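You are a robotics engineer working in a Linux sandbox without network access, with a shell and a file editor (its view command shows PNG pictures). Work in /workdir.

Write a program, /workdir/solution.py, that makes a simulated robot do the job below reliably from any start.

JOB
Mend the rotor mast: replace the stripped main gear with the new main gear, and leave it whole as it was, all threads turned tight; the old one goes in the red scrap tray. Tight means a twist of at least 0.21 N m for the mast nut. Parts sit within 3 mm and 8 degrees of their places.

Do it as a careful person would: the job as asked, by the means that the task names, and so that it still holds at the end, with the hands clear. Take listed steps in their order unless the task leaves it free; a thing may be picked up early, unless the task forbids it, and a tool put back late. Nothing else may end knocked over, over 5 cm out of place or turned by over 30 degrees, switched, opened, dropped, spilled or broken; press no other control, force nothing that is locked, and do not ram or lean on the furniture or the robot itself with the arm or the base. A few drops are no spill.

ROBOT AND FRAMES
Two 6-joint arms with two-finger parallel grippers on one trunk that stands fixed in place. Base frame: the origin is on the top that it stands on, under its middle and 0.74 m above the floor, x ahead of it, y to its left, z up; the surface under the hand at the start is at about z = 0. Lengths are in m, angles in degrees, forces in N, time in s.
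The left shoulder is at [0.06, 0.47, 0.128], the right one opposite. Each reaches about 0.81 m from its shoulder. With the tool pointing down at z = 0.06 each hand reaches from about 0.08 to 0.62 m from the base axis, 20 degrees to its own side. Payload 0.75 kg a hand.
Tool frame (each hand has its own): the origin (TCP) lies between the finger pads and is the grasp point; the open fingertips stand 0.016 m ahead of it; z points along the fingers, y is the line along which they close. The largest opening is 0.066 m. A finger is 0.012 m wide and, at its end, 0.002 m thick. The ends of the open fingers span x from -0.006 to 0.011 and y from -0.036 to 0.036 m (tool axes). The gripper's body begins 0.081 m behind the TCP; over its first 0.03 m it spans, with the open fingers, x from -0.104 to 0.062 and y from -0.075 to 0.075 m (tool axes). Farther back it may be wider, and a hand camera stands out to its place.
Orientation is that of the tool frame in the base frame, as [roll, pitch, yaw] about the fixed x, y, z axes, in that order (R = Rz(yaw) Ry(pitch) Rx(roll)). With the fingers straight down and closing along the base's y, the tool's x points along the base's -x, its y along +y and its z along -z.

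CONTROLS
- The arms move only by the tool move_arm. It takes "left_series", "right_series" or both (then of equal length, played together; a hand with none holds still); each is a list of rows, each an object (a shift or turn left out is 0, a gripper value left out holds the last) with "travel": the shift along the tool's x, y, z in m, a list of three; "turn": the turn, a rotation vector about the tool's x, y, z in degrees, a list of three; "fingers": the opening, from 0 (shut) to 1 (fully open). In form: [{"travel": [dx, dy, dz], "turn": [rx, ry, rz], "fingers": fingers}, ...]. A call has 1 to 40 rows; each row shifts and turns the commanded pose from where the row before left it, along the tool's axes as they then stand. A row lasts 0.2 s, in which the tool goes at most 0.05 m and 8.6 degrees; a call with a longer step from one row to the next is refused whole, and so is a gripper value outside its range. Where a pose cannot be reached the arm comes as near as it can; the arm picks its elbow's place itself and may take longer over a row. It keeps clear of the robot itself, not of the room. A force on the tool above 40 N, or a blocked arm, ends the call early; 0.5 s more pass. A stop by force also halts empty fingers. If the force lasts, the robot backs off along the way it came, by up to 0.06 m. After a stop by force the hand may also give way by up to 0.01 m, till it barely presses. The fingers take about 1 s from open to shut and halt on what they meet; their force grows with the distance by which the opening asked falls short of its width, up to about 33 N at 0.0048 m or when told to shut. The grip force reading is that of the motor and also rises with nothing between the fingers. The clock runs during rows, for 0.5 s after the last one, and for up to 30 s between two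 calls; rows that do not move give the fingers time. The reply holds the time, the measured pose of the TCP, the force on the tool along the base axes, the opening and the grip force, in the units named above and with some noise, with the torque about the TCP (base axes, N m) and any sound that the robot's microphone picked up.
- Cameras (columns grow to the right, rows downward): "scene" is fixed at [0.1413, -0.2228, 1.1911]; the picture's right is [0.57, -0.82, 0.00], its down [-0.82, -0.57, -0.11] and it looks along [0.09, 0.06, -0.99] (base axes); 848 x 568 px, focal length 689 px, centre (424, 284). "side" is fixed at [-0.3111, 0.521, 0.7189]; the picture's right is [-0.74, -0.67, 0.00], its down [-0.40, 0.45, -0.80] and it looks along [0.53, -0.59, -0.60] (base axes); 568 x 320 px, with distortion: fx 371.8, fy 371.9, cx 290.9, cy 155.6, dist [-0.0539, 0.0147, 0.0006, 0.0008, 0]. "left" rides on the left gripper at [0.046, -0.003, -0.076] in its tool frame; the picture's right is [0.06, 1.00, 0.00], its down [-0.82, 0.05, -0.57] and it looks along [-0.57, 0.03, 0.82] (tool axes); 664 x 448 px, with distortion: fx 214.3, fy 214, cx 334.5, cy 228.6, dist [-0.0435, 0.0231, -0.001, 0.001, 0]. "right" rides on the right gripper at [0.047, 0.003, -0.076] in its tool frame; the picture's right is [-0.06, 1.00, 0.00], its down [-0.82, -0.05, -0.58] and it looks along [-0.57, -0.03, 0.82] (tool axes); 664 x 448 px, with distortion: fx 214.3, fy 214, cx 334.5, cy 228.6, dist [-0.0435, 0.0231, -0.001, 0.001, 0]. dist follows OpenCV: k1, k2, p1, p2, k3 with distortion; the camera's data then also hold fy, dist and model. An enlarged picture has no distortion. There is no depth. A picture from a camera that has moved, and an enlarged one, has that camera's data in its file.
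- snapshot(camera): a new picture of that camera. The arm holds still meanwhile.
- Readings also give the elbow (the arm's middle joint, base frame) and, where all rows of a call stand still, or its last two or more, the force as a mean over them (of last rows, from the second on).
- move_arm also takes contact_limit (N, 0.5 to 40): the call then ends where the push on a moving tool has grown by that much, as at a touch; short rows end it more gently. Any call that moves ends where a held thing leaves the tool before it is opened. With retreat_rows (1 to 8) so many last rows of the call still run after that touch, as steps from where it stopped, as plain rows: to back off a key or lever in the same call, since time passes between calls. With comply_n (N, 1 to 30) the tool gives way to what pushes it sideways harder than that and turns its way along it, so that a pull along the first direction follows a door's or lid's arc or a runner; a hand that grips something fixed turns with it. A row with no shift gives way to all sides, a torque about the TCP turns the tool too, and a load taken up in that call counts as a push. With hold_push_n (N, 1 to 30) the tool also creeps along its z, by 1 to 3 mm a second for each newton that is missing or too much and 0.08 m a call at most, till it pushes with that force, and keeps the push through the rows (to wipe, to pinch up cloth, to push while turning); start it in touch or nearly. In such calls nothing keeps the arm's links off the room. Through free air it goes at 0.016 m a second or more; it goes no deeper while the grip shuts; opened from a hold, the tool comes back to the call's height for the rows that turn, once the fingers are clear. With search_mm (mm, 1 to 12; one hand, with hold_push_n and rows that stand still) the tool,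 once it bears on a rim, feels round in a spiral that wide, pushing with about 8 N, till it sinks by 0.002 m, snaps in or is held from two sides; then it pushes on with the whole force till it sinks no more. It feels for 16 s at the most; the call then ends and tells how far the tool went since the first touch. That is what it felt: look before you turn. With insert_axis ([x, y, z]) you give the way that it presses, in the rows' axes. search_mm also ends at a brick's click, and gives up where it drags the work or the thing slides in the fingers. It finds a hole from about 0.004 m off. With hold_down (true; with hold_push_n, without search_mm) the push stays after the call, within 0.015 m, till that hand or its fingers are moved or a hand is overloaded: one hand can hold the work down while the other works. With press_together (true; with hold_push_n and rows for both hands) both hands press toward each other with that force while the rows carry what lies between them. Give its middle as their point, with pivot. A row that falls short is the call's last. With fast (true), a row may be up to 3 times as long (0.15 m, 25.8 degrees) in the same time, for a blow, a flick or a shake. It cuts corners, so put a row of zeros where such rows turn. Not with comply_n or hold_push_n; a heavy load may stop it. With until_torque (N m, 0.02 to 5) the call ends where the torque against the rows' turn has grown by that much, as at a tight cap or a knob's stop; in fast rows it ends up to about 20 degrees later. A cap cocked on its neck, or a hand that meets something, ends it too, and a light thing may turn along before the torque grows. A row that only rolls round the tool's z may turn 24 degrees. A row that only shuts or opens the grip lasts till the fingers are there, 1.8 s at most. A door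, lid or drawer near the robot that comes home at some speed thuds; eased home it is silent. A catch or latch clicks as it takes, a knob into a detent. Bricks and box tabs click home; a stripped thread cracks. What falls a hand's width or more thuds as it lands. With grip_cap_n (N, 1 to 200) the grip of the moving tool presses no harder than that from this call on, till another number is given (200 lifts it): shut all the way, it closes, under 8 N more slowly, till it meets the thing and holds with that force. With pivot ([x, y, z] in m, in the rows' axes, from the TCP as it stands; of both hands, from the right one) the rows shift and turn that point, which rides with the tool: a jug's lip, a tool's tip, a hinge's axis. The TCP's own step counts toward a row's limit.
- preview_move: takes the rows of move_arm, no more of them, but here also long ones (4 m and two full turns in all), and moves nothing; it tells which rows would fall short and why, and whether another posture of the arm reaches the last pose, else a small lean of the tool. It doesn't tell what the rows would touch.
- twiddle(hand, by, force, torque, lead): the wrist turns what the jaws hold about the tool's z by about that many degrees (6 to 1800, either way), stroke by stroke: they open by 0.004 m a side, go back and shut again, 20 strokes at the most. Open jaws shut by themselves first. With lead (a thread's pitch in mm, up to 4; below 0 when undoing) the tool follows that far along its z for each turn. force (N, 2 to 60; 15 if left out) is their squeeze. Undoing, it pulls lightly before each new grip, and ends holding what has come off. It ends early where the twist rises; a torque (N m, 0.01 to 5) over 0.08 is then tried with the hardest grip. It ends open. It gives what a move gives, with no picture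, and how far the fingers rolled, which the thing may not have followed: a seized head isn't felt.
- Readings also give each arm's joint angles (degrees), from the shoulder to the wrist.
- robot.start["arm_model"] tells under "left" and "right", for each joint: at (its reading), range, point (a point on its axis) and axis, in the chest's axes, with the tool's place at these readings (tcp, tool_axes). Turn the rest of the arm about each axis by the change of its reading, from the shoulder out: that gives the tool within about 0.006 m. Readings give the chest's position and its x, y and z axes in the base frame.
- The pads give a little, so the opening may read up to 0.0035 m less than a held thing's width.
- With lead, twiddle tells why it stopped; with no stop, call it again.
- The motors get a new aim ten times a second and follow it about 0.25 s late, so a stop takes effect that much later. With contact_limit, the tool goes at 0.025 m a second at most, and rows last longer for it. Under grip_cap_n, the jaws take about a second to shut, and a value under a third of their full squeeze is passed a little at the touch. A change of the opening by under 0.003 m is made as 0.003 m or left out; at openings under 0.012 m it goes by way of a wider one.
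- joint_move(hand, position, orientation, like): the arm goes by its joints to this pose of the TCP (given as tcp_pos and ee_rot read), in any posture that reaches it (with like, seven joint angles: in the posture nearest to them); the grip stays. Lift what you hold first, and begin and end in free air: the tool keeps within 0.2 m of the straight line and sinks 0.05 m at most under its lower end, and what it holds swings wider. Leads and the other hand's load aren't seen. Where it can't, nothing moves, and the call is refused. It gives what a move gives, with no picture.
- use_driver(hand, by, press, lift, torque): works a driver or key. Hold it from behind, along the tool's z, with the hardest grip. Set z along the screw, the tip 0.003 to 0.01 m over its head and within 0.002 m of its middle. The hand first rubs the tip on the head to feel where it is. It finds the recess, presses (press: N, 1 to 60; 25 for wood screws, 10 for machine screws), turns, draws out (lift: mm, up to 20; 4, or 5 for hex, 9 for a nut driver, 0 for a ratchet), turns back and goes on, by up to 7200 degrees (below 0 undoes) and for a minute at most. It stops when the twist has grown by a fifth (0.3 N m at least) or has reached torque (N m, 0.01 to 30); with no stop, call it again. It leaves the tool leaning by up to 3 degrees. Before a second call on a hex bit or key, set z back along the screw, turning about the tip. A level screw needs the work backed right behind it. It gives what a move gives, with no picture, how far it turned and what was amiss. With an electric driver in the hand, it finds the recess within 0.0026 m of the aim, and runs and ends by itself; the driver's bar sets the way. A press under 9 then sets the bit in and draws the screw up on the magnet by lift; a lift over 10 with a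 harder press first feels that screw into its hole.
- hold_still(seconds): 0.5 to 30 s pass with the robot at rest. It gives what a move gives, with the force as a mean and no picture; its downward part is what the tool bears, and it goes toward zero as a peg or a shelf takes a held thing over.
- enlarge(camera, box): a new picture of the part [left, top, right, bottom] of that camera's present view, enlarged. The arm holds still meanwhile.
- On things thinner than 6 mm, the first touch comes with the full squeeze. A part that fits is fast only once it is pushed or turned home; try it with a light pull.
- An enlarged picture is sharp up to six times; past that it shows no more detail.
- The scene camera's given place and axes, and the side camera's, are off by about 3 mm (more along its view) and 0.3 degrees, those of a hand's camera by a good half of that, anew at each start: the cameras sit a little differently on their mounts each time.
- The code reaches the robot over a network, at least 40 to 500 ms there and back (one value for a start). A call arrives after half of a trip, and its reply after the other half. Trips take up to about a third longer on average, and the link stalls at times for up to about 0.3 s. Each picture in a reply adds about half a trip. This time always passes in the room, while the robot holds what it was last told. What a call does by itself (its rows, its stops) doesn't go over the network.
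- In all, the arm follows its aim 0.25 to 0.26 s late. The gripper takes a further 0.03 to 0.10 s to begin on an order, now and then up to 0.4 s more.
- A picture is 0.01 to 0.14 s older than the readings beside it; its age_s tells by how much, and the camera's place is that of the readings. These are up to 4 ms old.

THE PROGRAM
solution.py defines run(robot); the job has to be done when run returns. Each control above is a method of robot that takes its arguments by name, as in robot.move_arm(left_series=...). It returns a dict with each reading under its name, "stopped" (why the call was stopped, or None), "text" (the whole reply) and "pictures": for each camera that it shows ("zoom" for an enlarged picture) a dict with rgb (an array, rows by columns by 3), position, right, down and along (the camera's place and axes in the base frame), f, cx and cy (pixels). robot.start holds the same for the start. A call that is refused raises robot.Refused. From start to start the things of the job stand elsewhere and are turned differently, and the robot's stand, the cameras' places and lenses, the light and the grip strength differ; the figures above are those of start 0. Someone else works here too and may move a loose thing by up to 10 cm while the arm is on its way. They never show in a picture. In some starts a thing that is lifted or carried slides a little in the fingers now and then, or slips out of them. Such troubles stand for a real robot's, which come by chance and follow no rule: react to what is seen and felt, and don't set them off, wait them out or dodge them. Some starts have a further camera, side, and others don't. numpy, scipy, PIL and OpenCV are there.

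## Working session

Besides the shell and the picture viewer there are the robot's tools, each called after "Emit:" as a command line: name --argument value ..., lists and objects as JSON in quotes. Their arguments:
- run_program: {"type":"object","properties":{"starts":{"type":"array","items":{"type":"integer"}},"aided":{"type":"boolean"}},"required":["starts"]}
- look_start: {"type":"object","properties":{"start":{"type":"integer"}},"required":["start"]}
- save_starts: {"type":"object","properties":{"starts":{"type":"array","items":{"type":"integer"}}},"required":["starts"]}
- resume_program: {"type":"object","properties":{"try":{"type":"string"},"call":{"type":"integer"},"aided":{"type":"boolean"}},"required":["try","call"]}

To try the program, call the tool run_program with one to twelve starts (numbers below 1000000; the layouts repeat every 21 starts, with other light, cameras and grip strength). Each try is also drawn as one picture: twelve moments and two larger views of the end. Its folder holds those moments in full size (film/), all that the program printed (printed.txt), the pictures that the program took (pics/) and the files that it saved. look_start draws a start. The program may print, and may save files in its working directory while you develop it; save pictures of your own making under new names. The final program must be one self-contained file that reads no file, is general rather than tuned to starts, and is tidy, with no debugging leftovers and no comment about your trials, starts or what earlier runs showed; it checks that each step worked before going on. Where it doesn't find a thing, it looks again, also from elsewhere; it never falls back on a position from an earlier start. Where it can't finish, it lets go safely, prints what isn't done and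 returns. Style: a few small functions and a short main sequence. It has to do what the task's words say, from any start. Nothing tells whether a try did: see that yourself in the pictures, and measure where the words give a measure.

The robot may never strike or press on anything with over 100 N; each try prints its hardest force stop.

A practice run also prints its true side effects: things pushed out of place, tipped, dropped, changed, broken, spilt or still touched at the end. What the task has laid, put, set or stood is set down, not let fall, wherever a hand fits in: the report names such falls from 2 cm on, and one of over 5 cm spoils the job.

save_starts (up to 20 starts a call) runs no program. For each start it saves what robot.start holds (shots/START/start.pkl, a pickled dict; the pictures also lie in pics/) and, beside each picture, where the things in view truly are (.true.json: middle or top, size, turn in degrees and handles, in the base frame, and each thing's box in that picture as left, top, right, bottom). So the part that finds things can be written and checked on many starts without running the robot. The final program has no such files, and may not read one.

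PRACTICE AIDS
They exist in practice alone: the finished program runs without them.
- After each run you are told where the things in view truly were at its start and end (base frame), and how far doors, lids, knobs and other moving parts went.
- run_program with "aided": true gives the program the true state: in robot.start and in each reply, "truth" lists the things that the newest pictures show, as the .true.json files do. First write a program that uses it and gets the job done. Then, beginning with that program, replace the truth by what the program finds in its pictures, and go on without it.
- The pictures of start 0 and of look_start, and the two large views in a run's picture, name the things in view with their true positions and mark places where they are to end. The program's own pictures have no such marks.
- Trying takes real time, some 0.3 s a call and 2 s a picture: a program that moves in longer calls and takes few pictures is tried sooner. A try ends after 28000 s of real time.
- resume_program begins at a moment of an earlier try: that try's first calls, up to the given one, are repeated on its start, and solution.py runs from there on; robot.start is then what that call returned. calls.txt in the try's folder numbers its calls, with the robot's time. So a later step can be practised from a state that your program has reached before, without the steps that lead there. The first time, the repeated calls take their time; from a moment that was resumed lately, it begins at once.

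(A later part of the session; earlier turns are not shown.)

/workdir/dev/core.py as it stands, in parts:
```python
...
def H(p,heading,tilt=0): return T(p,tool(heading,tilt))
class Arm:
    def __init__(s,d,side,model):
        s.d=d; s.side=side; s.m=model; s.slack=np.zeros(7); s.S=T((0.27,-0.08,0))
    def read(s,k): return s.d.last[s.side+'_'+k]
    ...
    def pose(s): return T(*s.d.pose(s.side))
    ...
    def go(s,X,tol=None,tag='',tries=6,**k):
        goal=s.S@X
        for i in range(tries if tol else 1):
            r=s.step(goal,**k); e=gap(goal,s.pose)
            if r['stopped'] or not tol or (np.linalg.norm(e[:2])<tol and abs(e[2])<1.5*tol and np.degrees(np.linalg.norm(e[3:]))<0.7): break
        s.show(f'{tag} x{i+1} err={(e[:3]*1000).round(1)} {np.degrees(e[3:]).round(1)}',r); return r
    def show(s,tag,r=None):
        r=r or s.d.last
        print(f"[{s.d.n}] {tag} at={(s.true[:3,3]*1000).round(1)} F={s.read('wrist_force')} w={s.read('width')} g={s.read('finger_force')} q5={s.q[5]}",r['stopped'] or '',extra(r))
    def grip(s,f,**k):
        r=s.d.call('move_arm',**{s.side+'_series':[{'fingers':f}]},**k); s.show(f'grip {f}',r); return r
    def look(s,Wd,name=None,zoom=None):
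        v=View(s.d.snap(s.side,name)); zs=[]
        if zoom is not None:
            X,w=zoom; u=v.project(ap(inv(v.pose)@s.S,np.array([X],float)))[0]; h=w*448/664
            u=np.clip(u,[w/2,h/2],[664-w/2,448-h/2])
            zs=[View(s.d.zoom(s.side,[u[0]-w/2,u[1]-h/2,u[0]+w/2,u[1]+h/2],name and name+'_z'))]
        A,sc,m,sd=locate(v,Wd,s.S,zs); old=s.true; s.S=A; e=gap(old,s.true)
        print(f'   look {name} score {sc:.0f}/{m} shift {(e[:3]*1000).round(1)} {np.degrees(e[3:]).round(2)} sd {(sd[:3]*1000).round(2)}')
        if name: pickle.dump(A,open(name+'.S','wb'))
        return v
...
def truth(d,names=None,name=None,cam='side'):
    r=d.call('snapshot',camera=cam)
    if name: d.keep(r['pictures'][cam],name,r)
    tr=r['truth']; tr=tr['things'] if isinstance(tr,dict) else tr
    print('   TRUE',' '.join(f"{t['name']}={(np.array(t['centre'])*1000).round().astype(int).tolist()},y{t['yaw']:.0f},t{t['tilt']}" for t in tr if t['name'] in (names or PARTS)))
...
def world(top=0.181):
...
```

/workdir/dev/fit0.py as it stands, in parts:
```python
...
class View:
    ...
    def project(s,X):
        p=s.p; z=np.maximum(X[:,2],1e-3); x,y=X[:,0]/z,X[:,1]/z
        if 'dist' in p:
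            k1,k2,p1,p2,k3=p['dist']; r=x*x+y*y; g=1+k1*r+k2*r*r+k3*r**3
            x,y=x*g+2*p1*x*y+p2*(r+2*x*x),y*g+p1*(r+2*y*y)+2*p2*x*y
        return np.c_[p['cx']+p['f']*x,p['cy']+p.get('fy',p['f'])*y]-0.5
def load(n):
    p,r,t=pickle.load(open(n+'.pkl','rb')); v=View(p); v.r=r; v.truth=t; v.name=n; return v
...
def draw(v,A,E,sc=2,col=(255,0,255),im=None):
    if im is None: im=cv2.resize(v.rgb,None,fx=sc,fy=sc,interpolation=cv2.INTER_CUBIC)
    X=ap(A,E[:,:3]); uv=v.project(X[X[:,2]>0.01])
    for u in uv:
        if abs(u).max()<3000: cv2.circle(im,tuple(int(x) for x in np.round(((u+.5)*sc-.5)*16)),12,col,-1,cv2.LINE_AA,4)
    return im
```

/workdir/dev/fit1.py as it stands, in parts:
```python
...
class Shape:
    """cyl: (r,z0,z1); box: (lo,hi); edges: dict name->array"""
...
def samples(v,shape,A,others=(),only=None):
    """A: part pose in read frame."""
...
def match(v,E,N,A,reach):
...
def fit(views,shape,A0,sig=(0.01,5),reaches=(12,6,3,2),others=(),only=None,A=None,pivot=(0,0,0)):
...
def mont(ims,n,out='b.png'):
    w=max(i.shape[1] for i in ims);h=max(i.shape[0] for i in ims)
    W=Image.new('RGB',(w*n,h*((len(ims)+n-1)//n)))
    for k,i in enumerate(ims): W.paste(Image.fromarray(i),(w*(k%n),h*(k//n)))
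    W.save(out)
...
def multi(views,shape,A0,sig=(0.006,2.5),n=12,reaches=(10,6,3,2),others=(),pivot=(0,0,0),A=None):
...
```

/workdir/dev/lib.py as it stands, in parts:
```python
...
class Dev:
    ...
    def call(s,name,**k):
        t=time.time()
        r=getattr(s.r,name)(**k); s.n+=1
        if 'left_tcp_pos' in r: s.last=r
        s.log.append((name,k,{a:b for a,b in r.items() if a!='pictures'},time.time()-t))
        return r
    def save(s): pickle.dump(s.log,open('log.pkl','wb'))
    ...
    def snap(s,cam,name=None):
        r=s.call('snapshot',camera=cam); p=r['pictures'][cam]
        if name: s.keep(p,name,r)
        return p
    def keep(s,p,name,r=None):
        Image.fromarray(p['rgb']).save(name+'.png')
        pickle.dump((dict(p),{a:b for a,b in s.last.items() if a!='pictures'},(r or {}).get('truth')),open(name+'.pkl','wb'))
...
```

View /workdir/dev/b.png

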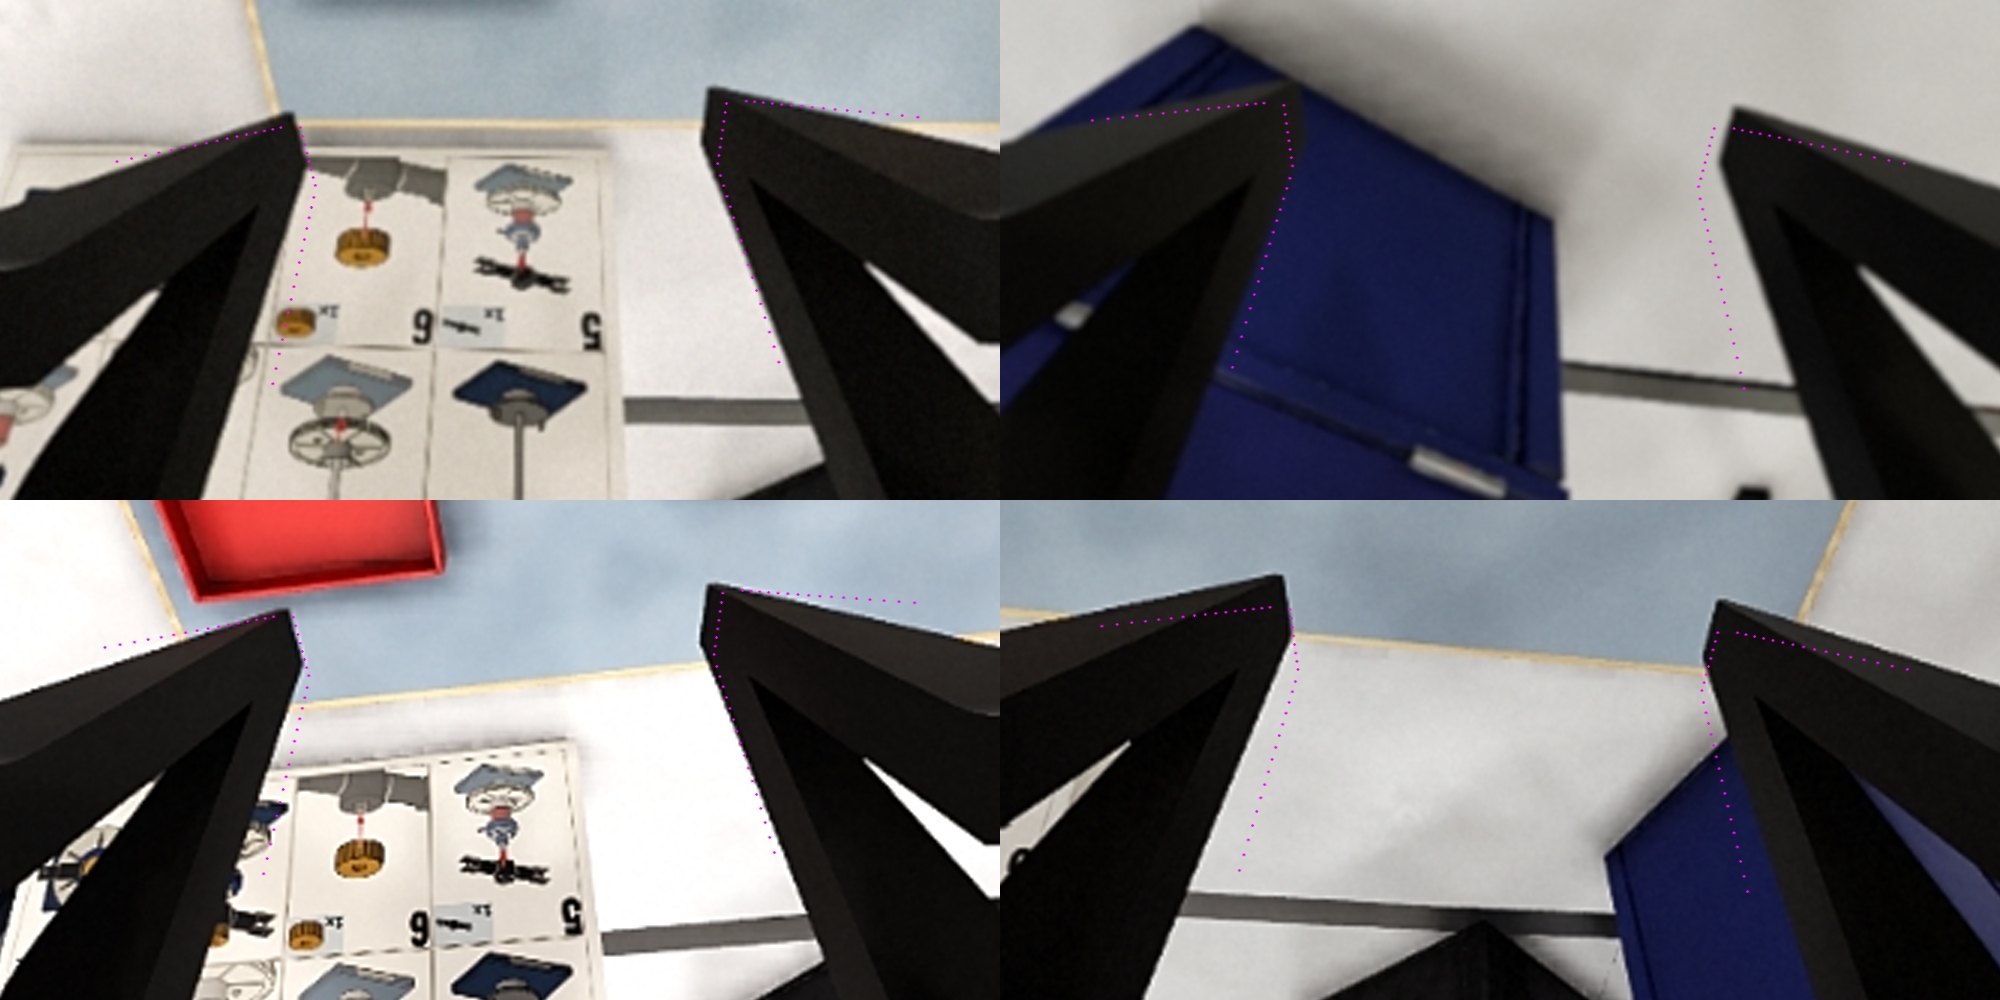

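```bash
cd /workdir/dev; cat > an5.py <<'E'
from core import *
par=dict(x0=-.005,x1=.007,zt=.016,a=.005,b=.006,c=.009,th=.002)
def build(p,w=0.0661):
    E={}
    for s in(-1,1):
        y=s*w/2
        E[f'tip{s}']=seg((p['x0'],y,p['zt']),(p['x1'],y,p['zt']),8)
        E[f'far{s}']=seg((p['x0'],y,p['zt']),(p['x0']-p['a'],y,p['zt']-.035),16)
        E[f'out{s}']=seg((p['x1'],y+s*p['th'],p['zt']),(p['x1']+p['b'],y+s*(p['th']+p['c']),p['zt']-.030),16)
    return Shape(E)
V=[]
for s in range(20):
    d=pickle.load(open(f'../shots/{s}/start.pkl','rb'))
    for h in('right','left'):
        v=View(d['pictures'][h]); v.A0=T(d[h+'_tcp_pos'],Rot.from_euler('xyz',d[h+'_ee_rot'],degrees=True).as_matrix()); v.s=s; v.hn=h; V.append(v)
for it in range(6):
    sh=build(par); G=[]
    for v in V:
        v.A,v.sc,m,sd=multi([v],sh,v.A0,sig=(0.0015,0.05),n=4,reaches=(8,4,2))
    good=[v for v in V if v.sc>np.percentile([u.sc for u in V],40)]
    # parameter update with translation per view
    free=['x0','x1','a','b','th']; Js=[];ds=[];ws=[]
    for gi,v in enumerate(good):
        E,N=samples(v,sh,v.A); uv,n,d,w=match(v,E,N,v.A,3); C=inv(v.pose)@v.A
        J=np.zeros((len(E),len(free)+3*len(good)))
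        for j,k in enumerate(free):
            E2=samples(v,build({**par,k:par[k]+1e-6}),v.A)[0]; J[:,j]=((v.project(ap(C,E2[:,:3]))-uv)*n).sum(1)/1e-6
        for j in range(3): J[:,len(free)+3*gi+j]=((v.project(ap(C,E[:,:3]+1e-6*np.eye(3)[j]))-uv)*n).sum(1)/1e-6
        Js.append(J);ds.append(d);ws.append(w)
    J,d,w=np.vstack(Js),np.concatenate(ds),np.concatenate(ws); W=w/(1+d**2)
    x=np.linalg.solve(J.T@(J*W[:,None])+np.eye(J.shape[1])/0.002**2,J.T@(W*d))
    for j,k in enumerate(free): par[k]+=x[j]
    off=np.array([(inv(v.A0)@v.A)[:3,3] for v in good])+x[len(free):].reshape(-1,3)
    mu=off.mean(0); par['x0']+=mu[0]; par['x1']+=mu[0]; par['zt']+=mu[2]
    print({k:round(float(p)*1000,2) for k,p in par.items()},mu*1000,off.std(0)*1000,np.mean([v.sc for v in good]))
for v in V[:12]: print(v.s,v.hn,round(v.sc),((inv(v.A0)@v.A)[:3,3]*1000).round(1))
ims=[draw(v,inv(v.pose)@v.A,samples(v,build(par),v.A)[0],3)[480:880,650:1350] for v in V[2:8]]
mont(ims,3)
E
python3 an5.py
```

```text
{'x0': -2.15, 'x1': 7.24, 'zt': 16.44, 'a': 5.78, 'b': 7.02, 'c': 9.0, 'th': 4.86} [2.0714 0.0887 0.4435] [1.6095 1.237  1.8823] 51.7206595210481
{'x0': -1.26, 'x1': 8.0, 'zt': 16.03, 'a': 5.96, 'b': 7.1, 'c': 9.0, 'th': 4.3} [ 0.7286  0.1373 -0.4136] [1.6568 1.2386 2.0053] 76.46593450251272
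{'x0': -1.32, 'x1': 8.07, 'zt': 15.92, 'a': 5.97, 'b': 7.12, 'c': 9.0, 'th': 3.55} [-0.0839  0.0034 -0.1049] [1.6957 1.2631 2.1125] 77.29233325454322
{'x0': -1.32, 'x1': 8.19, 'zt': 15.93, 'a': 5.97, 'b': 7.13, 'c': 9.0, 'th': 3.07} [0.0076 0.0035 0.01  ] [1.6929 1.2626 2.113 ] 77.42708876036487
{'x0': -1.32, 'x1': 8.24, 'zt': 15.94, 'a': 5.97, 'b': 7.13, 'c': 9.0, 'th': 2.88} [0.006  0.0031 0.0018] [1.6914 1.263  2.1146] 77.44982615703297
{'x0': -1.32, 'x1': 8.27, 'zt': 15.94, 'a': 5.97, 'b': 7.14, 'c': 9.0, 'th': 2.76} [ 0.0046  0.003  -0.0001] [1.6909 1.2632 2.1152] 77.4454754394478
0 right 78 [ 2.1  0.8 -2. ]
0 left 77 [-0.1 -0.4  1.3]
1 right 77 [-2.3 -1.8  3.8]
1 left 62 [0.3 2.2 0.5]
2 right 78 [-3.1 -1.5  3.2]
2 left 78 [ 1.3 -0.8  1.9]
3 right 77 [ 0.6 -1.8  0.5]
3 left 71 [-2.1  0.4  2.1]
4 right 77 [-3.3  1.1  0.8]
4 left 74 [-2.1  2.1  3.1]
5 right 77 [-0.2 -0.3 -3.9]
5 left 78 [ 1.2  0.2 -1.3]
```

View /workdir/dev/b.png

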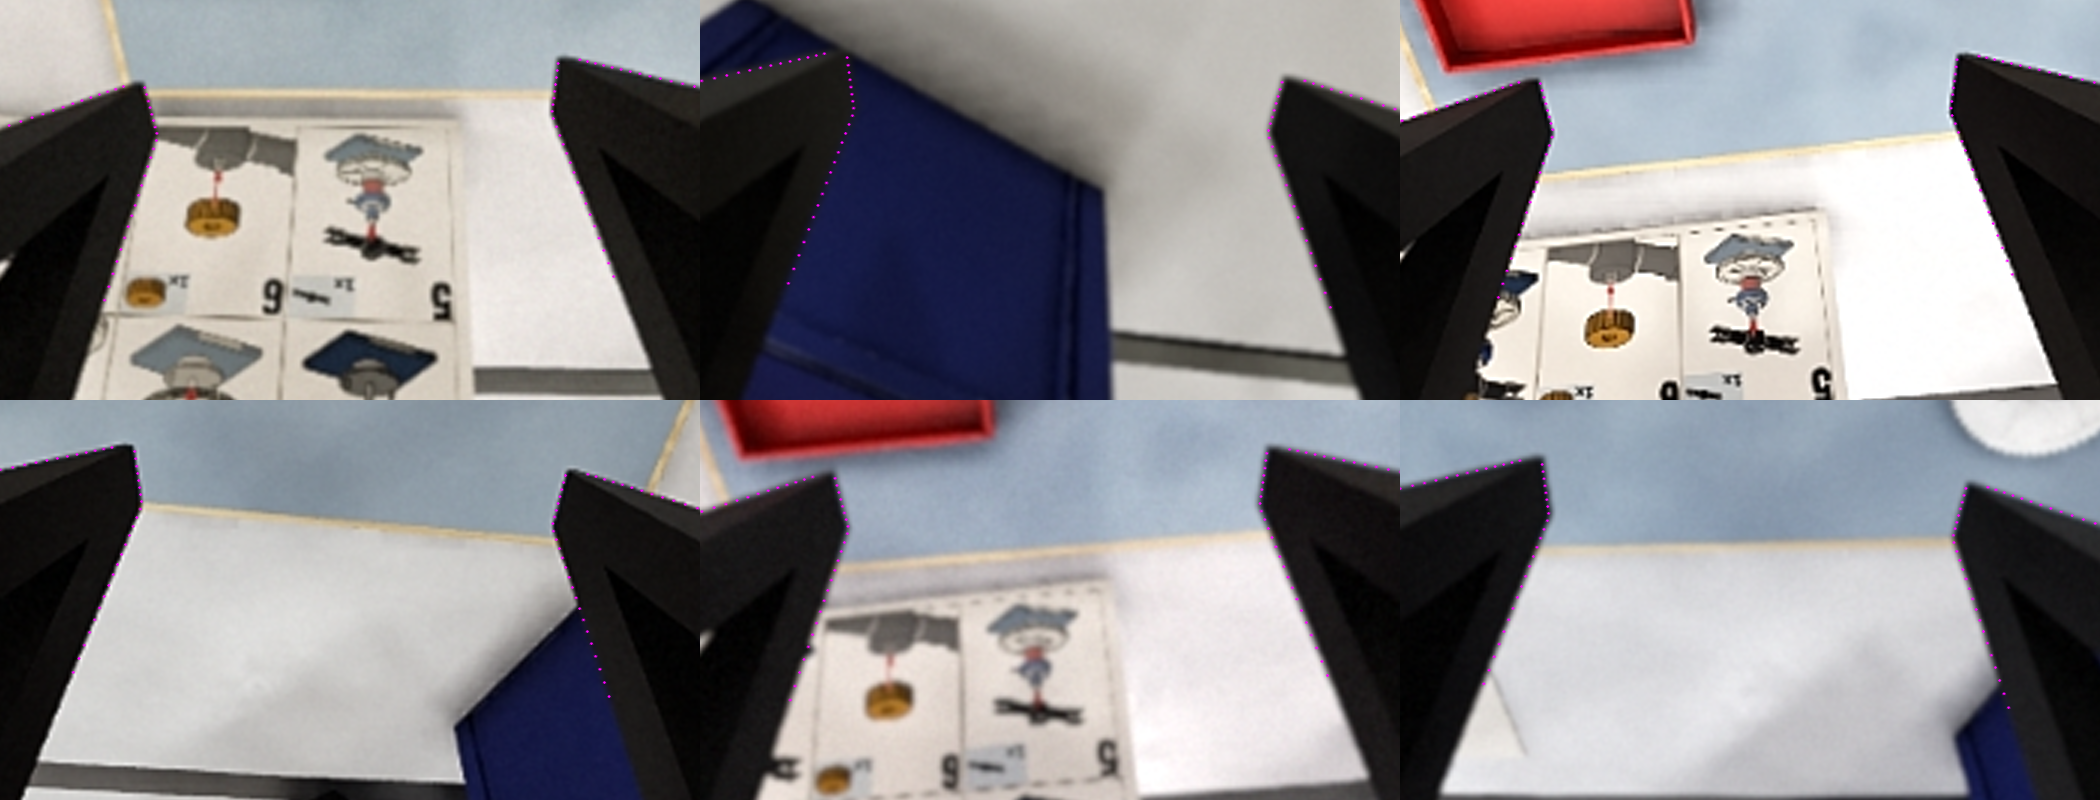

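```bash
cd /workdir; python3 - <<'E'
import pickle
L=pickle.load(open('runs/007_start1/log.pkl','rb'))
print([(l[0][:4],round(l[3],1)) for l in L])
import re
s=open('dev/core.py').read()
s=s.replace("s.S=T((0.27,-0.08,0))","s.S=T((0.27,-0.08,0)); s.mount=np.zeros(3)")
s=s.replace("v=View(s.d.snap(s.side,name)); zs=[]","v=s.view(name); zs=[]")
s=s.replace("""            X,w=zoom; u=v.project(ap(inv(v.pose)@s.S,np.array([X],float)))[0]; h=w*448/664
            u=np.clip(u,[w/2,h/2],[664-w/2,448-h/2])
            zs=[View(s.d.zoom(s.side,[u[0]-w/2,u[1]-h/2,u[0]+w/2,u[1]+h/2],name and name+'_z'))]
""","""            zs=[s.zoom(v,ap(s.S,np.array(zoom[0],float)),zoom[1],name and name+'_z')]
""")
s=s.replace("    def look(s,","""    def fixed(s,p,name):
        p=dict(p); p['position']=p['position']-s.pose[:3,:3]@s.mount
        if name: s.d.keep(p,name); pickle.dump(s.S,open(name+'.S','wb'))
        return View(p)
    def view(s,name=None): return s.fixed(s.d.snap(s.side),name)
    def zoom(s,v,X,w,name=None):
        u=v.project(ap(inv(v.pose),np.array([X],float)))[0]; h=w*448/664
        u=np.clip(u,[w/2,h/2],[664-w/2,448-h/2])
        return s.fixed(s.d.zoom(s.side,[u[0]-w/2,u[1]-h/2,u[0]+w/2,u[1]+h/2]),name)
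    def calibrate(s):
        s.mount=np.zeros(3); v=s.view(); z=s.zoom(v,s.pose[:3,3],300)
        A=multi([v],fingers(s.read('width')),s.pose,sig=(0.002,0.05),n=8,reaches=(8,4,2))[0]
        A,sc,m,sd=fit([v,z],fingers(s.read('width')),A,sig=(0.004,0.02),reaches=(4,2))
        s.mount=(inv(s.pose)@A)[:3,3]; print('   mount',(s.mount*1000).round(2),round(sc),m)
    def look(s,""")
s+='''
def fingers(w):
    E={}
    for s in(-1,1):
        y=s*w/2
        E[f'tip{s}']=seg((-.0013,y,.016),(.0083,y,.016),8)
        E[f'far{s}']=seg((-.0013,y,.016),(-.0073,y,-.019),16)
        E[f'out{s}']=seg((.0083,y+s*.0027,.016),(.0154,y+s*.0117,-.014),16)
    return Shape(E)
'''
open('dev/core.py','w').write(s)
E
cat > solution.py <<'E'
import sys; sys.path.insert(0,'/workdir/dev')
from core import *
def run(robot):
    d=Dev(robot); R=Arm(d,'right',robot.start['arm_model']['right']); L=Arm(d,'left',robot.start['arm_model']['left'])
    try:
        L.go(H((0.03,0.38,0.30),-40)); L.go(H((0.08,0.24,0.17),-108,35)); L.calibrate()
        W=world()
        L.look(W,'l',((0,0,.1),200))
        R.go(H((0,0,0.26),90)); R.calibrate(); R.look(W,'a',((0,0,.1),200))
        R.go(H((0,0,0.215),90),0.001); R.look(W,'b',((0,0,.15),200))
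        R.go(H((0,0,0.1865),90),0.001)
        p=L.view('obs')
        obs=lambda n:L.zoom(p,ap(L.S,np.array([0,0,.18])),112,n)
        R.grip(0,grip_cap_n=200); obs('o1'); R.look(W,'d',((0,0,.17),200))
        for i,by in enumerate([-360,-1080,-720,-720]):
            r=d.call('twiddle',hand='right',by=by,force=25,torque=0.6,lead=-1.25); R.show('twiddle',r)
            truth(d,['mast nut','rotor head','mast stand']); obs(f'o{i+2}')
            if R.read('finger_force')>3: break
    finally: d.save()
E
```

```text
[('move', 2.3), ('move', 2.1), ('move', 4.0), ('snap', 1.6), ('enla', 1.6), ('move', 2.5), ('move', 0.8), ('move', 0.8), ('snap', 1.7), ('enla', 1.3), ('move', 2.2), ('move', 1.2), ('move', 1.4), ('snap', 1.1), ('enla', 1.5), ('move', 1.8), ('move', 1.2), ('move', 0.7), ('move', 0.8), ('move', 0.9), ('move', 0.7), ('snap', 3.2), ('enla', 1.3), ('move', 3.8), ('snap', 2.3), ('enla', 3.4), ('enla', 10.3), ('twid', 127.1), ('snap', 1.9), ('enla', 1.6), ('twid', 75.9), ('snap', 1.6), ('enla', 1.3), ('twid', 59.1), ('snap', 1.7), ('enla', 1.2), ('twid', 60.2), ('snap', 2.1), ('enla', 1.5), ('twid', 50.7), ('snap', 1.7), ('enla', 1.3)]
```

Emit:
run_program --starts '[1]' --aided true

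```text
start 1: the program ran to its end; ended at 175 s after 34 calls; force stops 0; side effects: rotor nut is still touched; picture: runs/009_start1/film.png
truly, at the start (base frame, m): main gear middle [0.284, 0.22, 0.024], turned 128.0 degrees; bearing block middle [0.27, -0.08, 0.088], turned -90.0 degrees; swashplate middle [0.266, -0.08, 0.12], turned -90.0 degrees; rotor head middle [0.27, -0.08, 0.152], turned -90.0 degrees; mast nut middle [0.27, -0.08, 0.174], turned -90.0 degrees; stripped main gear middle [0.27, -0.08, 0.06], turned -90.0 degrees; red scrap tray inside top [0.285, -0.33, 0.014], turned -90.0 degrees; blue tool box lid middle [0.623, 0.355, 0.27], turned to -0.0 degrees (shut 0.0, open 100.0); scrap tray middle [0.285, -0.33, 0.023], turned -90.0 degrees; blue tool box middle [0.631, 0.352, 0.115], turned 65.0 degrees; mast stand middle [0.27, -0.08, 0.093], turned -90.0 degrees; rotor project board middle [0.325, -0.08, 0.01], turned -90.0 degrees; rotor leaflet middle [0.568, -0.426, 0.133], turned -90.0 degrees
truly, at the end (base frame, m): main gear middle [0.284, 0.22, 0.024], turned 128.0 degrees; bearing block middle [0.27, -0.081, 0.088], turned -90.0 degrees; swashplate middle [0.266, -0.081, 0.12], turned -90.0 degrees; rotor head middle [0.27, -0.081, 0.153], turned -90.0 degrees; mast nut middle [0.27, -0.081, 0.176], turned 94.0 degrees; stripped main gear middle [0.27, -0.081, 0.06], turned -90.0 degrees; red scrap tray inside top [0.285, -0.33, 0.014], turned -90.0 degrees; mast stand middle [0.27, -0.081, 0.093], turned -90.0 degrees; rotor project board middle [0.325, -0.08, 0.01], turned -90.0 degrees; scrap tray middle [0.285, -0.33, 0.023], turned -90.0 degrees; blue tool box middle [0.631, 0.352, 0.115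], turned 65.0 degrees; blue tool box lid middle [0.623, 0.355, 0.27], turned to -0.0 degrees (shut 0.0, open 100.0)
truly, parts that move: blue tool box lid turns from 0 (shut) to 100 (open) degrees: -0 at the start, -0 to -0 on the way, -0 at the end
[1]  x1 err=[-0.4 -1.4 -2.3] [ 0.9 -0.1  0.2] at=[ 29.6 378.6 297.7] F=[1.6, -1.0, 3.5] w=0.0661 g=0.0 q5=102.7  
[2]  x1 err=[ 1.6  2.7 -3.5] [ 0.5  0.3 -0.2] at=[ 81.6 242.7 166.5] F=[-3.8, 4.3, -1.5] w=0.0661 g=0.1 q5=69.0  
   mount [0.14 2.08 0.48] 114 160
   look l score 489/842 shift [ 0.7 -2.9  7.4] [-1.64  2.39  3.99] sd [0.29 0.39 0.25]
[7]  x1 err=[-0.4 -1.  -3.6] [-0.7  0.  -0.3] at=[ -0.4  -1.  256.4] F=[-3.4, -7.9, -4.8] w=0.0661 g=0.1 q5=102.5  
   mount [-1.99 -0.03  3.73] 130 160
   look a score 572/712 shift [-0.8  3.7 -0.7] [-1.35 -1.89  2.74] sd [0.11 0.14 0.17]
[13]  x2 err=[-0.5 -0.3 -0.4] [-0.   0.1 -0.2] at=[ -0.5  -0.3 214.6] F=[5.5, 7.4, 3.5] w=0.0661 g=0.1 q5=92.5  
   look b score 486/609 shift [-1.2  1.1 -0.6] [ 0.02 -0.13  0.37] sd [0.07 0.12 0.13]
[17]  x2 err=[-0.6 -0.1  0.8] [ 0.2 -0.2 -0.1] at=[ -0.6  -0.1 187.3] F=[0.1, 1.1, 0.6] w=0.0661 g=0.1 q5=87.1  
[19] grip 0 at=[  0.4  -0.8 186.8] F=[1.8, 2.5, 4.0] w=0.0304 g=31.2 q5=87.1  
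   look d score 351/577 shift [-0.7  0.4  0.2] [-0.11  0.05  0.23] sd [0.09 0.12 0.11]
[23] twiddle at=[ -0.6   0.6 193.8] F=[-0.1, -0.8, -0.1] w=0.0661 g=0.0 q5=88.4  fingers rolled: -198.0 | strokes: 4
   TRUE rotor head=[270, -81, 153],y-90,t0 mast nut=[270, -81, 175],y106,t0 mast stand=[270, -81, 93],y-90,t0
[26] twiddle at=[ -1.4   1.4 200.4] F=[-1.3, -1.1, -0.9] w=0.007 g=0.0 q5=89.7 the grip shut on nothing fingers rolled: -340.0 | strokes: 3 | stopped: the grip shut on nothing
   TRUE rotor head=[270, -81, 153],y-90,t0 mast nut=[270, -81, 176],y94,t0 mast stand=[270, -81, 93],y-90,t0
[29] twiddle at=[ -0.9   1.8 200.2] F=[0.5, 0.0, 0.5] w=0.0 g=0.0 q5=89.5 the jaws are shut, and hold nothing fingers rolled: 0.0 | strokes: 0 | stopped: the jaws are shut, and hold nothing
   TRUE rotor head=[270, -81, 153],y-90,t0 mast nut=[270, -81, 176],y94,t0 mast stand=[270, -81, 93],y-90,t0
[32] twiddle at=[ -0.9   1.8 200.2] F=[0.7, 0.9, 1.0] w=0.0 g=0.1 q5=89.5 the jaws are shut, and hold nothing fingers rolled: 0.0 | strokes: 0 | stopped: the jaws are shut, and hold nothing
   TRUE rotor head=[270, -81, 153],y-90,t0 mast nut=[270, -81, 176],y94,t0 mast stand=[270, -81, 93],y-90,t0
```

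```bash
cd /workdir/dev; cat > an6.py <<'E'
from core import *
for n in ['a','b','c','d','e','f','e_z90','f_z90']:
    v=load('../runs/005_start1/'+n); A=T(v.r['right_tcp_pos'],Rot.from_euler('xyz',v.r['right_ee_rot'],degrees=True).as_matrix())
    C=inv(A)@v.pose
    B,sc,m,sd=multi([v],fingers(0.0661),A,sig=(0.002,0.05),n=8,reaches=(8,4,2)) if 'z' not in n else (A,0,0,0)
    print(n,(C[:3,3]*1000).round(1),rv(C[:3,:3]).round(2),((inv(A)@B)[:3,3]*1000).round(1),round(sc), 'finger in cam',((inv(v.pose)@B)[:3,3]*1000).round(1))
d=pickle.load(open('../shots/1/start.pkl','rb')); h='right'
v=View(d['pictures'][h]); A=T(d[h+'_tcp_pos'],Rot.from_euler('xyz',d[h+'_ee_rot'],degrees=True).as_matrix());C=inv(A)@v.pose
B,sc,m,sd=multi([v],fingers(0.0661),A,sig=(0.002,0.05),n=8,reaches=(8,4,2))
print((C[:3,3]*1000).round(1),rv(C[:3,:3]).round(2),((inv(A)@B)[:3,3]*1000).round(1),round(sc),((inv(v.pose)@B)[:3,3]*1000).round(1))
E
python3 an6.py
```

```text
a [ 47.5   2.7 -75.6] [-26.94 -28.39  89.96] [-1.6 -0.1  3.6] 66 finger in cam [-0.1 -5.3 93.2]
b [ 46.9   1.4 -75.8] [-26.85 -28.58  90.42] [-2.3 -2.1  3.8] 77 finger in cam [-0.3 -5.4 93.5]
c [ 48.3   3.4 -75.9] [-26.89 -28.38  90.22] [-0.8  0.4  3.6] 77 finger in cam [-0.2 -5.3 93.3]
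d [ 48.1   1.  -77.5] [-27.03 -28.61  90.41] [-1.3 -2.3  2.1] 69 finger in cam [-0.3 -5.5 93.6]
e [ 48.8   1.4 -76.4] [-26.97 -28.56  90.02] [-0.7 -1.6  3.5] 64 finger in cam [-0.2 -5.6 93.9]
f [ 48.2   1.6 -76.5] [-27.   -28.45  90.03] [-1.1 -1.3  3.6] 60 finger in cam [-0.2 -5.6 93.9]
e_z90 [ 49.4   1.5 -76.3] [-26.97 -28.45  89.88] [-0. -0.  0.] 0 finger in cam [ 1.1 -3.5 90.9]
f_z90 [ 48.7   1.2 -76.5] [-26.94 -28.41  89.98] [-0. -0.  0.] 0 finger in cam [ 1.4 -4.1 90.6]
[ 46.8   1.3 -75.8] [-26.86 -28.44  90.29] [-2.3 -1.8  3.8] 77 [-0.2 -5.4 93.4]
```

```bash
cd /workdir; ls; wc -l dev/*.py solution.py; cat dev/core.py
```

```text
dev
pics
runs
shots
solution.py
start0
    8 dev/an1.py
   10 dev/an2.py
   14 dev/an3.py
   26 dev/an4.py
   38 dev/an5.py
   10 dev/an6.py
  108 dev/core.py
   40 dev/fit0.py
  154 dev/fit1.py
   16 dev/lay.py
    8 dev/lay2.py
   69 dev/lib.py
    9 dev/mont.py
   19 solution.py
  529 total
from fit1 import *
I6=[0,1,3,4,5,6]
BAND=np.array([0.15,0.8,0,0.42,0.15,0.2,0.15])
def gap(A,B):
    return np.r_[B[:3,3]-A[:3,3],Rot.from_matrix(B[:3,:3]@A[:3,:3].T).as_rotvec()]
def H(p,heading,tilt=0): return T(p,tool(heading,tilt))
class Arm:
    def __init__(s,d,side,model):
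        s.d=d; s.side=side; s.m=model; s.slack=np.zeros(7); s.S=T((0.27,-0.08,0)); s.mount=np.zeros(3)
    def read(s,k): return s.d.last[s.side+'_'+k]
    @property
    def pose(s): return T(*s.d.pose(s.side))
    @property
    def q(s): return np.array(s.read('joint angles'))
    @property
    def true(s): return inv(s.S)@s.pose
    def fk(s,q):
        P,R,J=fk(s.m,q); return T(P,R),J
    def ik(s,A,q):
        for _ in range(8):
            B,J=s.fk(q)
            q=q+np.degrees(J.T@np.linalg.solve(J@J.T+1e-6*np.eye(6),gap(B,A)))
        return q
    def step(s,goal,step=0.03,fingers=None,tail=0,comp=1,**k):
        q=q0=s.q; A0=s.fk(q)[0]; g=gap(A0,A0@inv(s.pose)@goal)
        n=max(1,int(np.ceil(max(np.linalg.norm(g[:3])/step,np.degrees(np.linalg.norm(g[3:]))/6))))
        slack=s.slack.copy(); C=s.fk(q+slack)[0]; rows=[]
        for i in range(1,n+1):
            q1=s.ik(T(A0[:3,3]+g[:3]*i/n,Rot.from_rotvec(g[3:]*i/n).as_matrix()@A0[:3,:3]),q)
            dq=q1-q
            if comp: slack+=(np.sign(dq)*BAND-slack)*np.clip(abs(dq)/0.12,0,1)
            q=q1; C1=s.fk(q+slack)[0]; D=inv(C)@C1; C=C1
            rows.append({'travel':D[:3,3].tolist(),'turn':rv(D[:3,:3]).tolist()})
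        if fingers is not None: rows[0]['fingers']=fingers
        rows+=[{}]*tail
        for i in range(0,len(rows),40):
            r=s.d.call('move_arm',**{s.side+'_series':rows[i:i+40]},**k)
            if r['stopped']: break
        moved=s.q-q0
        s.slack=np.where((abs(moved)>0.35)&(moved*slack>0)&(abs(slack)>0.9*BAND),np.sign(slack)*BAND,np.clip(q+slack-s.q,-BAND,BAND))
        if 'out of reach' in r['text']: print('REACH',[l for l in r['text'].split('\n') if 'out of reach' in l])
        return r
    def go(s,X,tol=None,tag='',tries=6,**k):
        goal=s.S@X
        for i in range(tries if tol else 1):
            r=s.step(goal,**k); e=gap(goal,s.pose)
            if r['stopped'] or not tol or (np.linalg.norm(e[:2])<tol and abs(e[2])<1.5*tol and np.degrees(np.linalg.norm(e[3:]))<0.7): break
        s.show(f'{tag} x{i+1} err={(e[:3]*1000).round(1)} {np.degrees(e[3:]).round(1)}',r); return r
    def show(s,tag,r=None):
        r=r or s.d.last
        print(f"[{s.d.n}] {tag} at={(s.true[:3,3]*1000).round(1)} F={s.read('wrist_force')} w={s.read('width')} g={s.read('finger_force')} q5={s.q[5]}",r['stopped'] or '',extra(r))
    def grip(s,f,**k):
        r=s.d.call('move_arm',**{s.side+'_series':[{'fingers':f}]},**k); s.show(f'grip {f}',r); return r
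    def fixed(s,p,name):
        p=dict(p); p['position']=p['position']-s.pose[:3,:3]@s.mount
        if name: s.d.keep(p,name); pickle.dump(s.S,open(name+'.S','wb'))
        return View(p)
    def view(s,name=None): return s.fixed(s.d.snap(s.side),name)
    def zoom(s,v,X,w,name=None):
        u=v.project(ap(inv(v.pose),np.array([X],float)))[0]; h=w*448/664
        u=np.clip(u,[w/2,h/2],[664-w/2,448-h/2])
        return s.fixed(s.d.zoom(s.side,[u[0]-w/2,u[1]-h/2,u[0]+w/2,u[1]+h/2]),name)
    def calibrate(s):
        s.mount=np.zeros(3); v=s.view(); z=s.zoom(v,s.pose[:3,3],300)
        A=multi([v],fingers(s.read('width')),s.pose,sig=(0.002,0.05),n=8,reaches=(8,4,2))[0]
        A,sc,m,sd=fit([v,z],fingers(s.read('width')),A,sig=(0.004,0.02),reaches=(4,2))
        s.mount=(inv(s.pose)@A)[:3,3]; print('   mount',(s.mount*1000).round(2),round(sc),m)
    def look(s,Wd,name=None,zoom=None):
        v=s.view(name); zs=[]
        if zoom is not None:
            zs=[s.zoom(v,ap(s.S,np.array(zoom[0],float)),zoom[1],name and name+'_z')]
        A,sc,m,sd=locate(v,Wd,s.S,zs); old=s.true; s.S=A; e=gap(old,s.true)
        print(f'   look {name} score {sc:.0f}/{m} shift {(e[:3]*1000).round(1)} {np.degrees(e[3:]).round(2)} sd {(sd[:3]*1000).round(2)}')
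        if name: pickle.dump(A,open(name+'.S','wb'))
        return v
def extra(r):
    keep=[l for l in r['text'].split('\n') if not l.startswith(('t:','left_','right_','chest')) and 'joints allow' not in l]
    return ' | '.join(keep)
def truth(d,names=None,name=None,cam='side'):
    r=d.call('snapshot',camera=cam)
    if name: d.keep(r['pictures'][cam],name,r)
    tr=r['truth']; tr=tr['things'] if isinstance(tr,dict) else tr
    print('   TRUE',' '.join(f"{t['name']}={(np.array(t['centre'])*1000).round().astype(int).tolist()},y{t['yaw']:.0f},t{t['tilt']}" for t in tr if t['name'] in (names or PARTS)))
PARTS=['mast nut','rotor head','swashplate','bearing block','stripped main gear','main gear','mast stand']
def world(top=0.181):
    ci,co,cz,lx,ly=.0012,.0105,.019,.040,.048
    cl=[((-.05-co,-ly,.01),(-.05-ci,ly,cz)),((.05+ci,-ly,.01),(.05+co,ly,cz)),((-lx,-.06-co,.01),(lx,-.06-ci,cz)),((-lx,.06+ci,.01),(lx,.06+co,cz))]
    E={'mat':rect(-.069,.179,-.354,.354,.0102,0.0061)}
    for i,c in enumerate(cl): E[f'cleat{i}']=boxe(*c,0.0031)
    cy=[c for c in [(0.056,.046,.056),(.016,.056,.074),(.0148,.074,.102),(.0257,.102,.114),(.018,.114,.122),(.0092,.122,.138),(.016,.138,.167),(.016,.167,.181)] if c[2]<top+1e-4]
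    if cy: E['top']=ring(cy[-1][0],cy[-1][2]+(0.0006 if top>0.18 else 0))
    if len(cy)>5: E['sw']=ring(.0257,.114)
    return Shape(E,cy,cl+[((-.05,-.06,.01),(.05,.06,.022))]+([((-.011,-.077,.142),(.011,.077,.162))] if top>0.16 else []),sides=cy[1:])
def resume(robot,S=None,start=1):
    d=Dev(robot); am=pickle.load(open(f'/workdir/shots/{start}/start.pkl','rb'))['arm_model']
    if 'left_tcp_pos' not in d.last: d.call('hold_still',seconds=0.5)
    R=Arm(d,'right',am['right']); L=Arm(d,'left',am['left'])
    if S: R.S=pickle.load(open('/workdir/runs/'+S+'.S','rb'))
    return d,R,L

def fingers(w):
    E={}
    for s in(-1,1):
        y=s*w/2
        E[f'tip{s}']=seg((-.0013,y,.016),(.0083,y,.016),8)
        E[f'far{s}']=seg((-.0013,y,.016),(-.0073,y,-.019),16)
        E[f'out{s}']=seg((.0083,y+s*.0027,.016),(.0154,y+s*.0117,-.014),16)
    return Shape(E)
```

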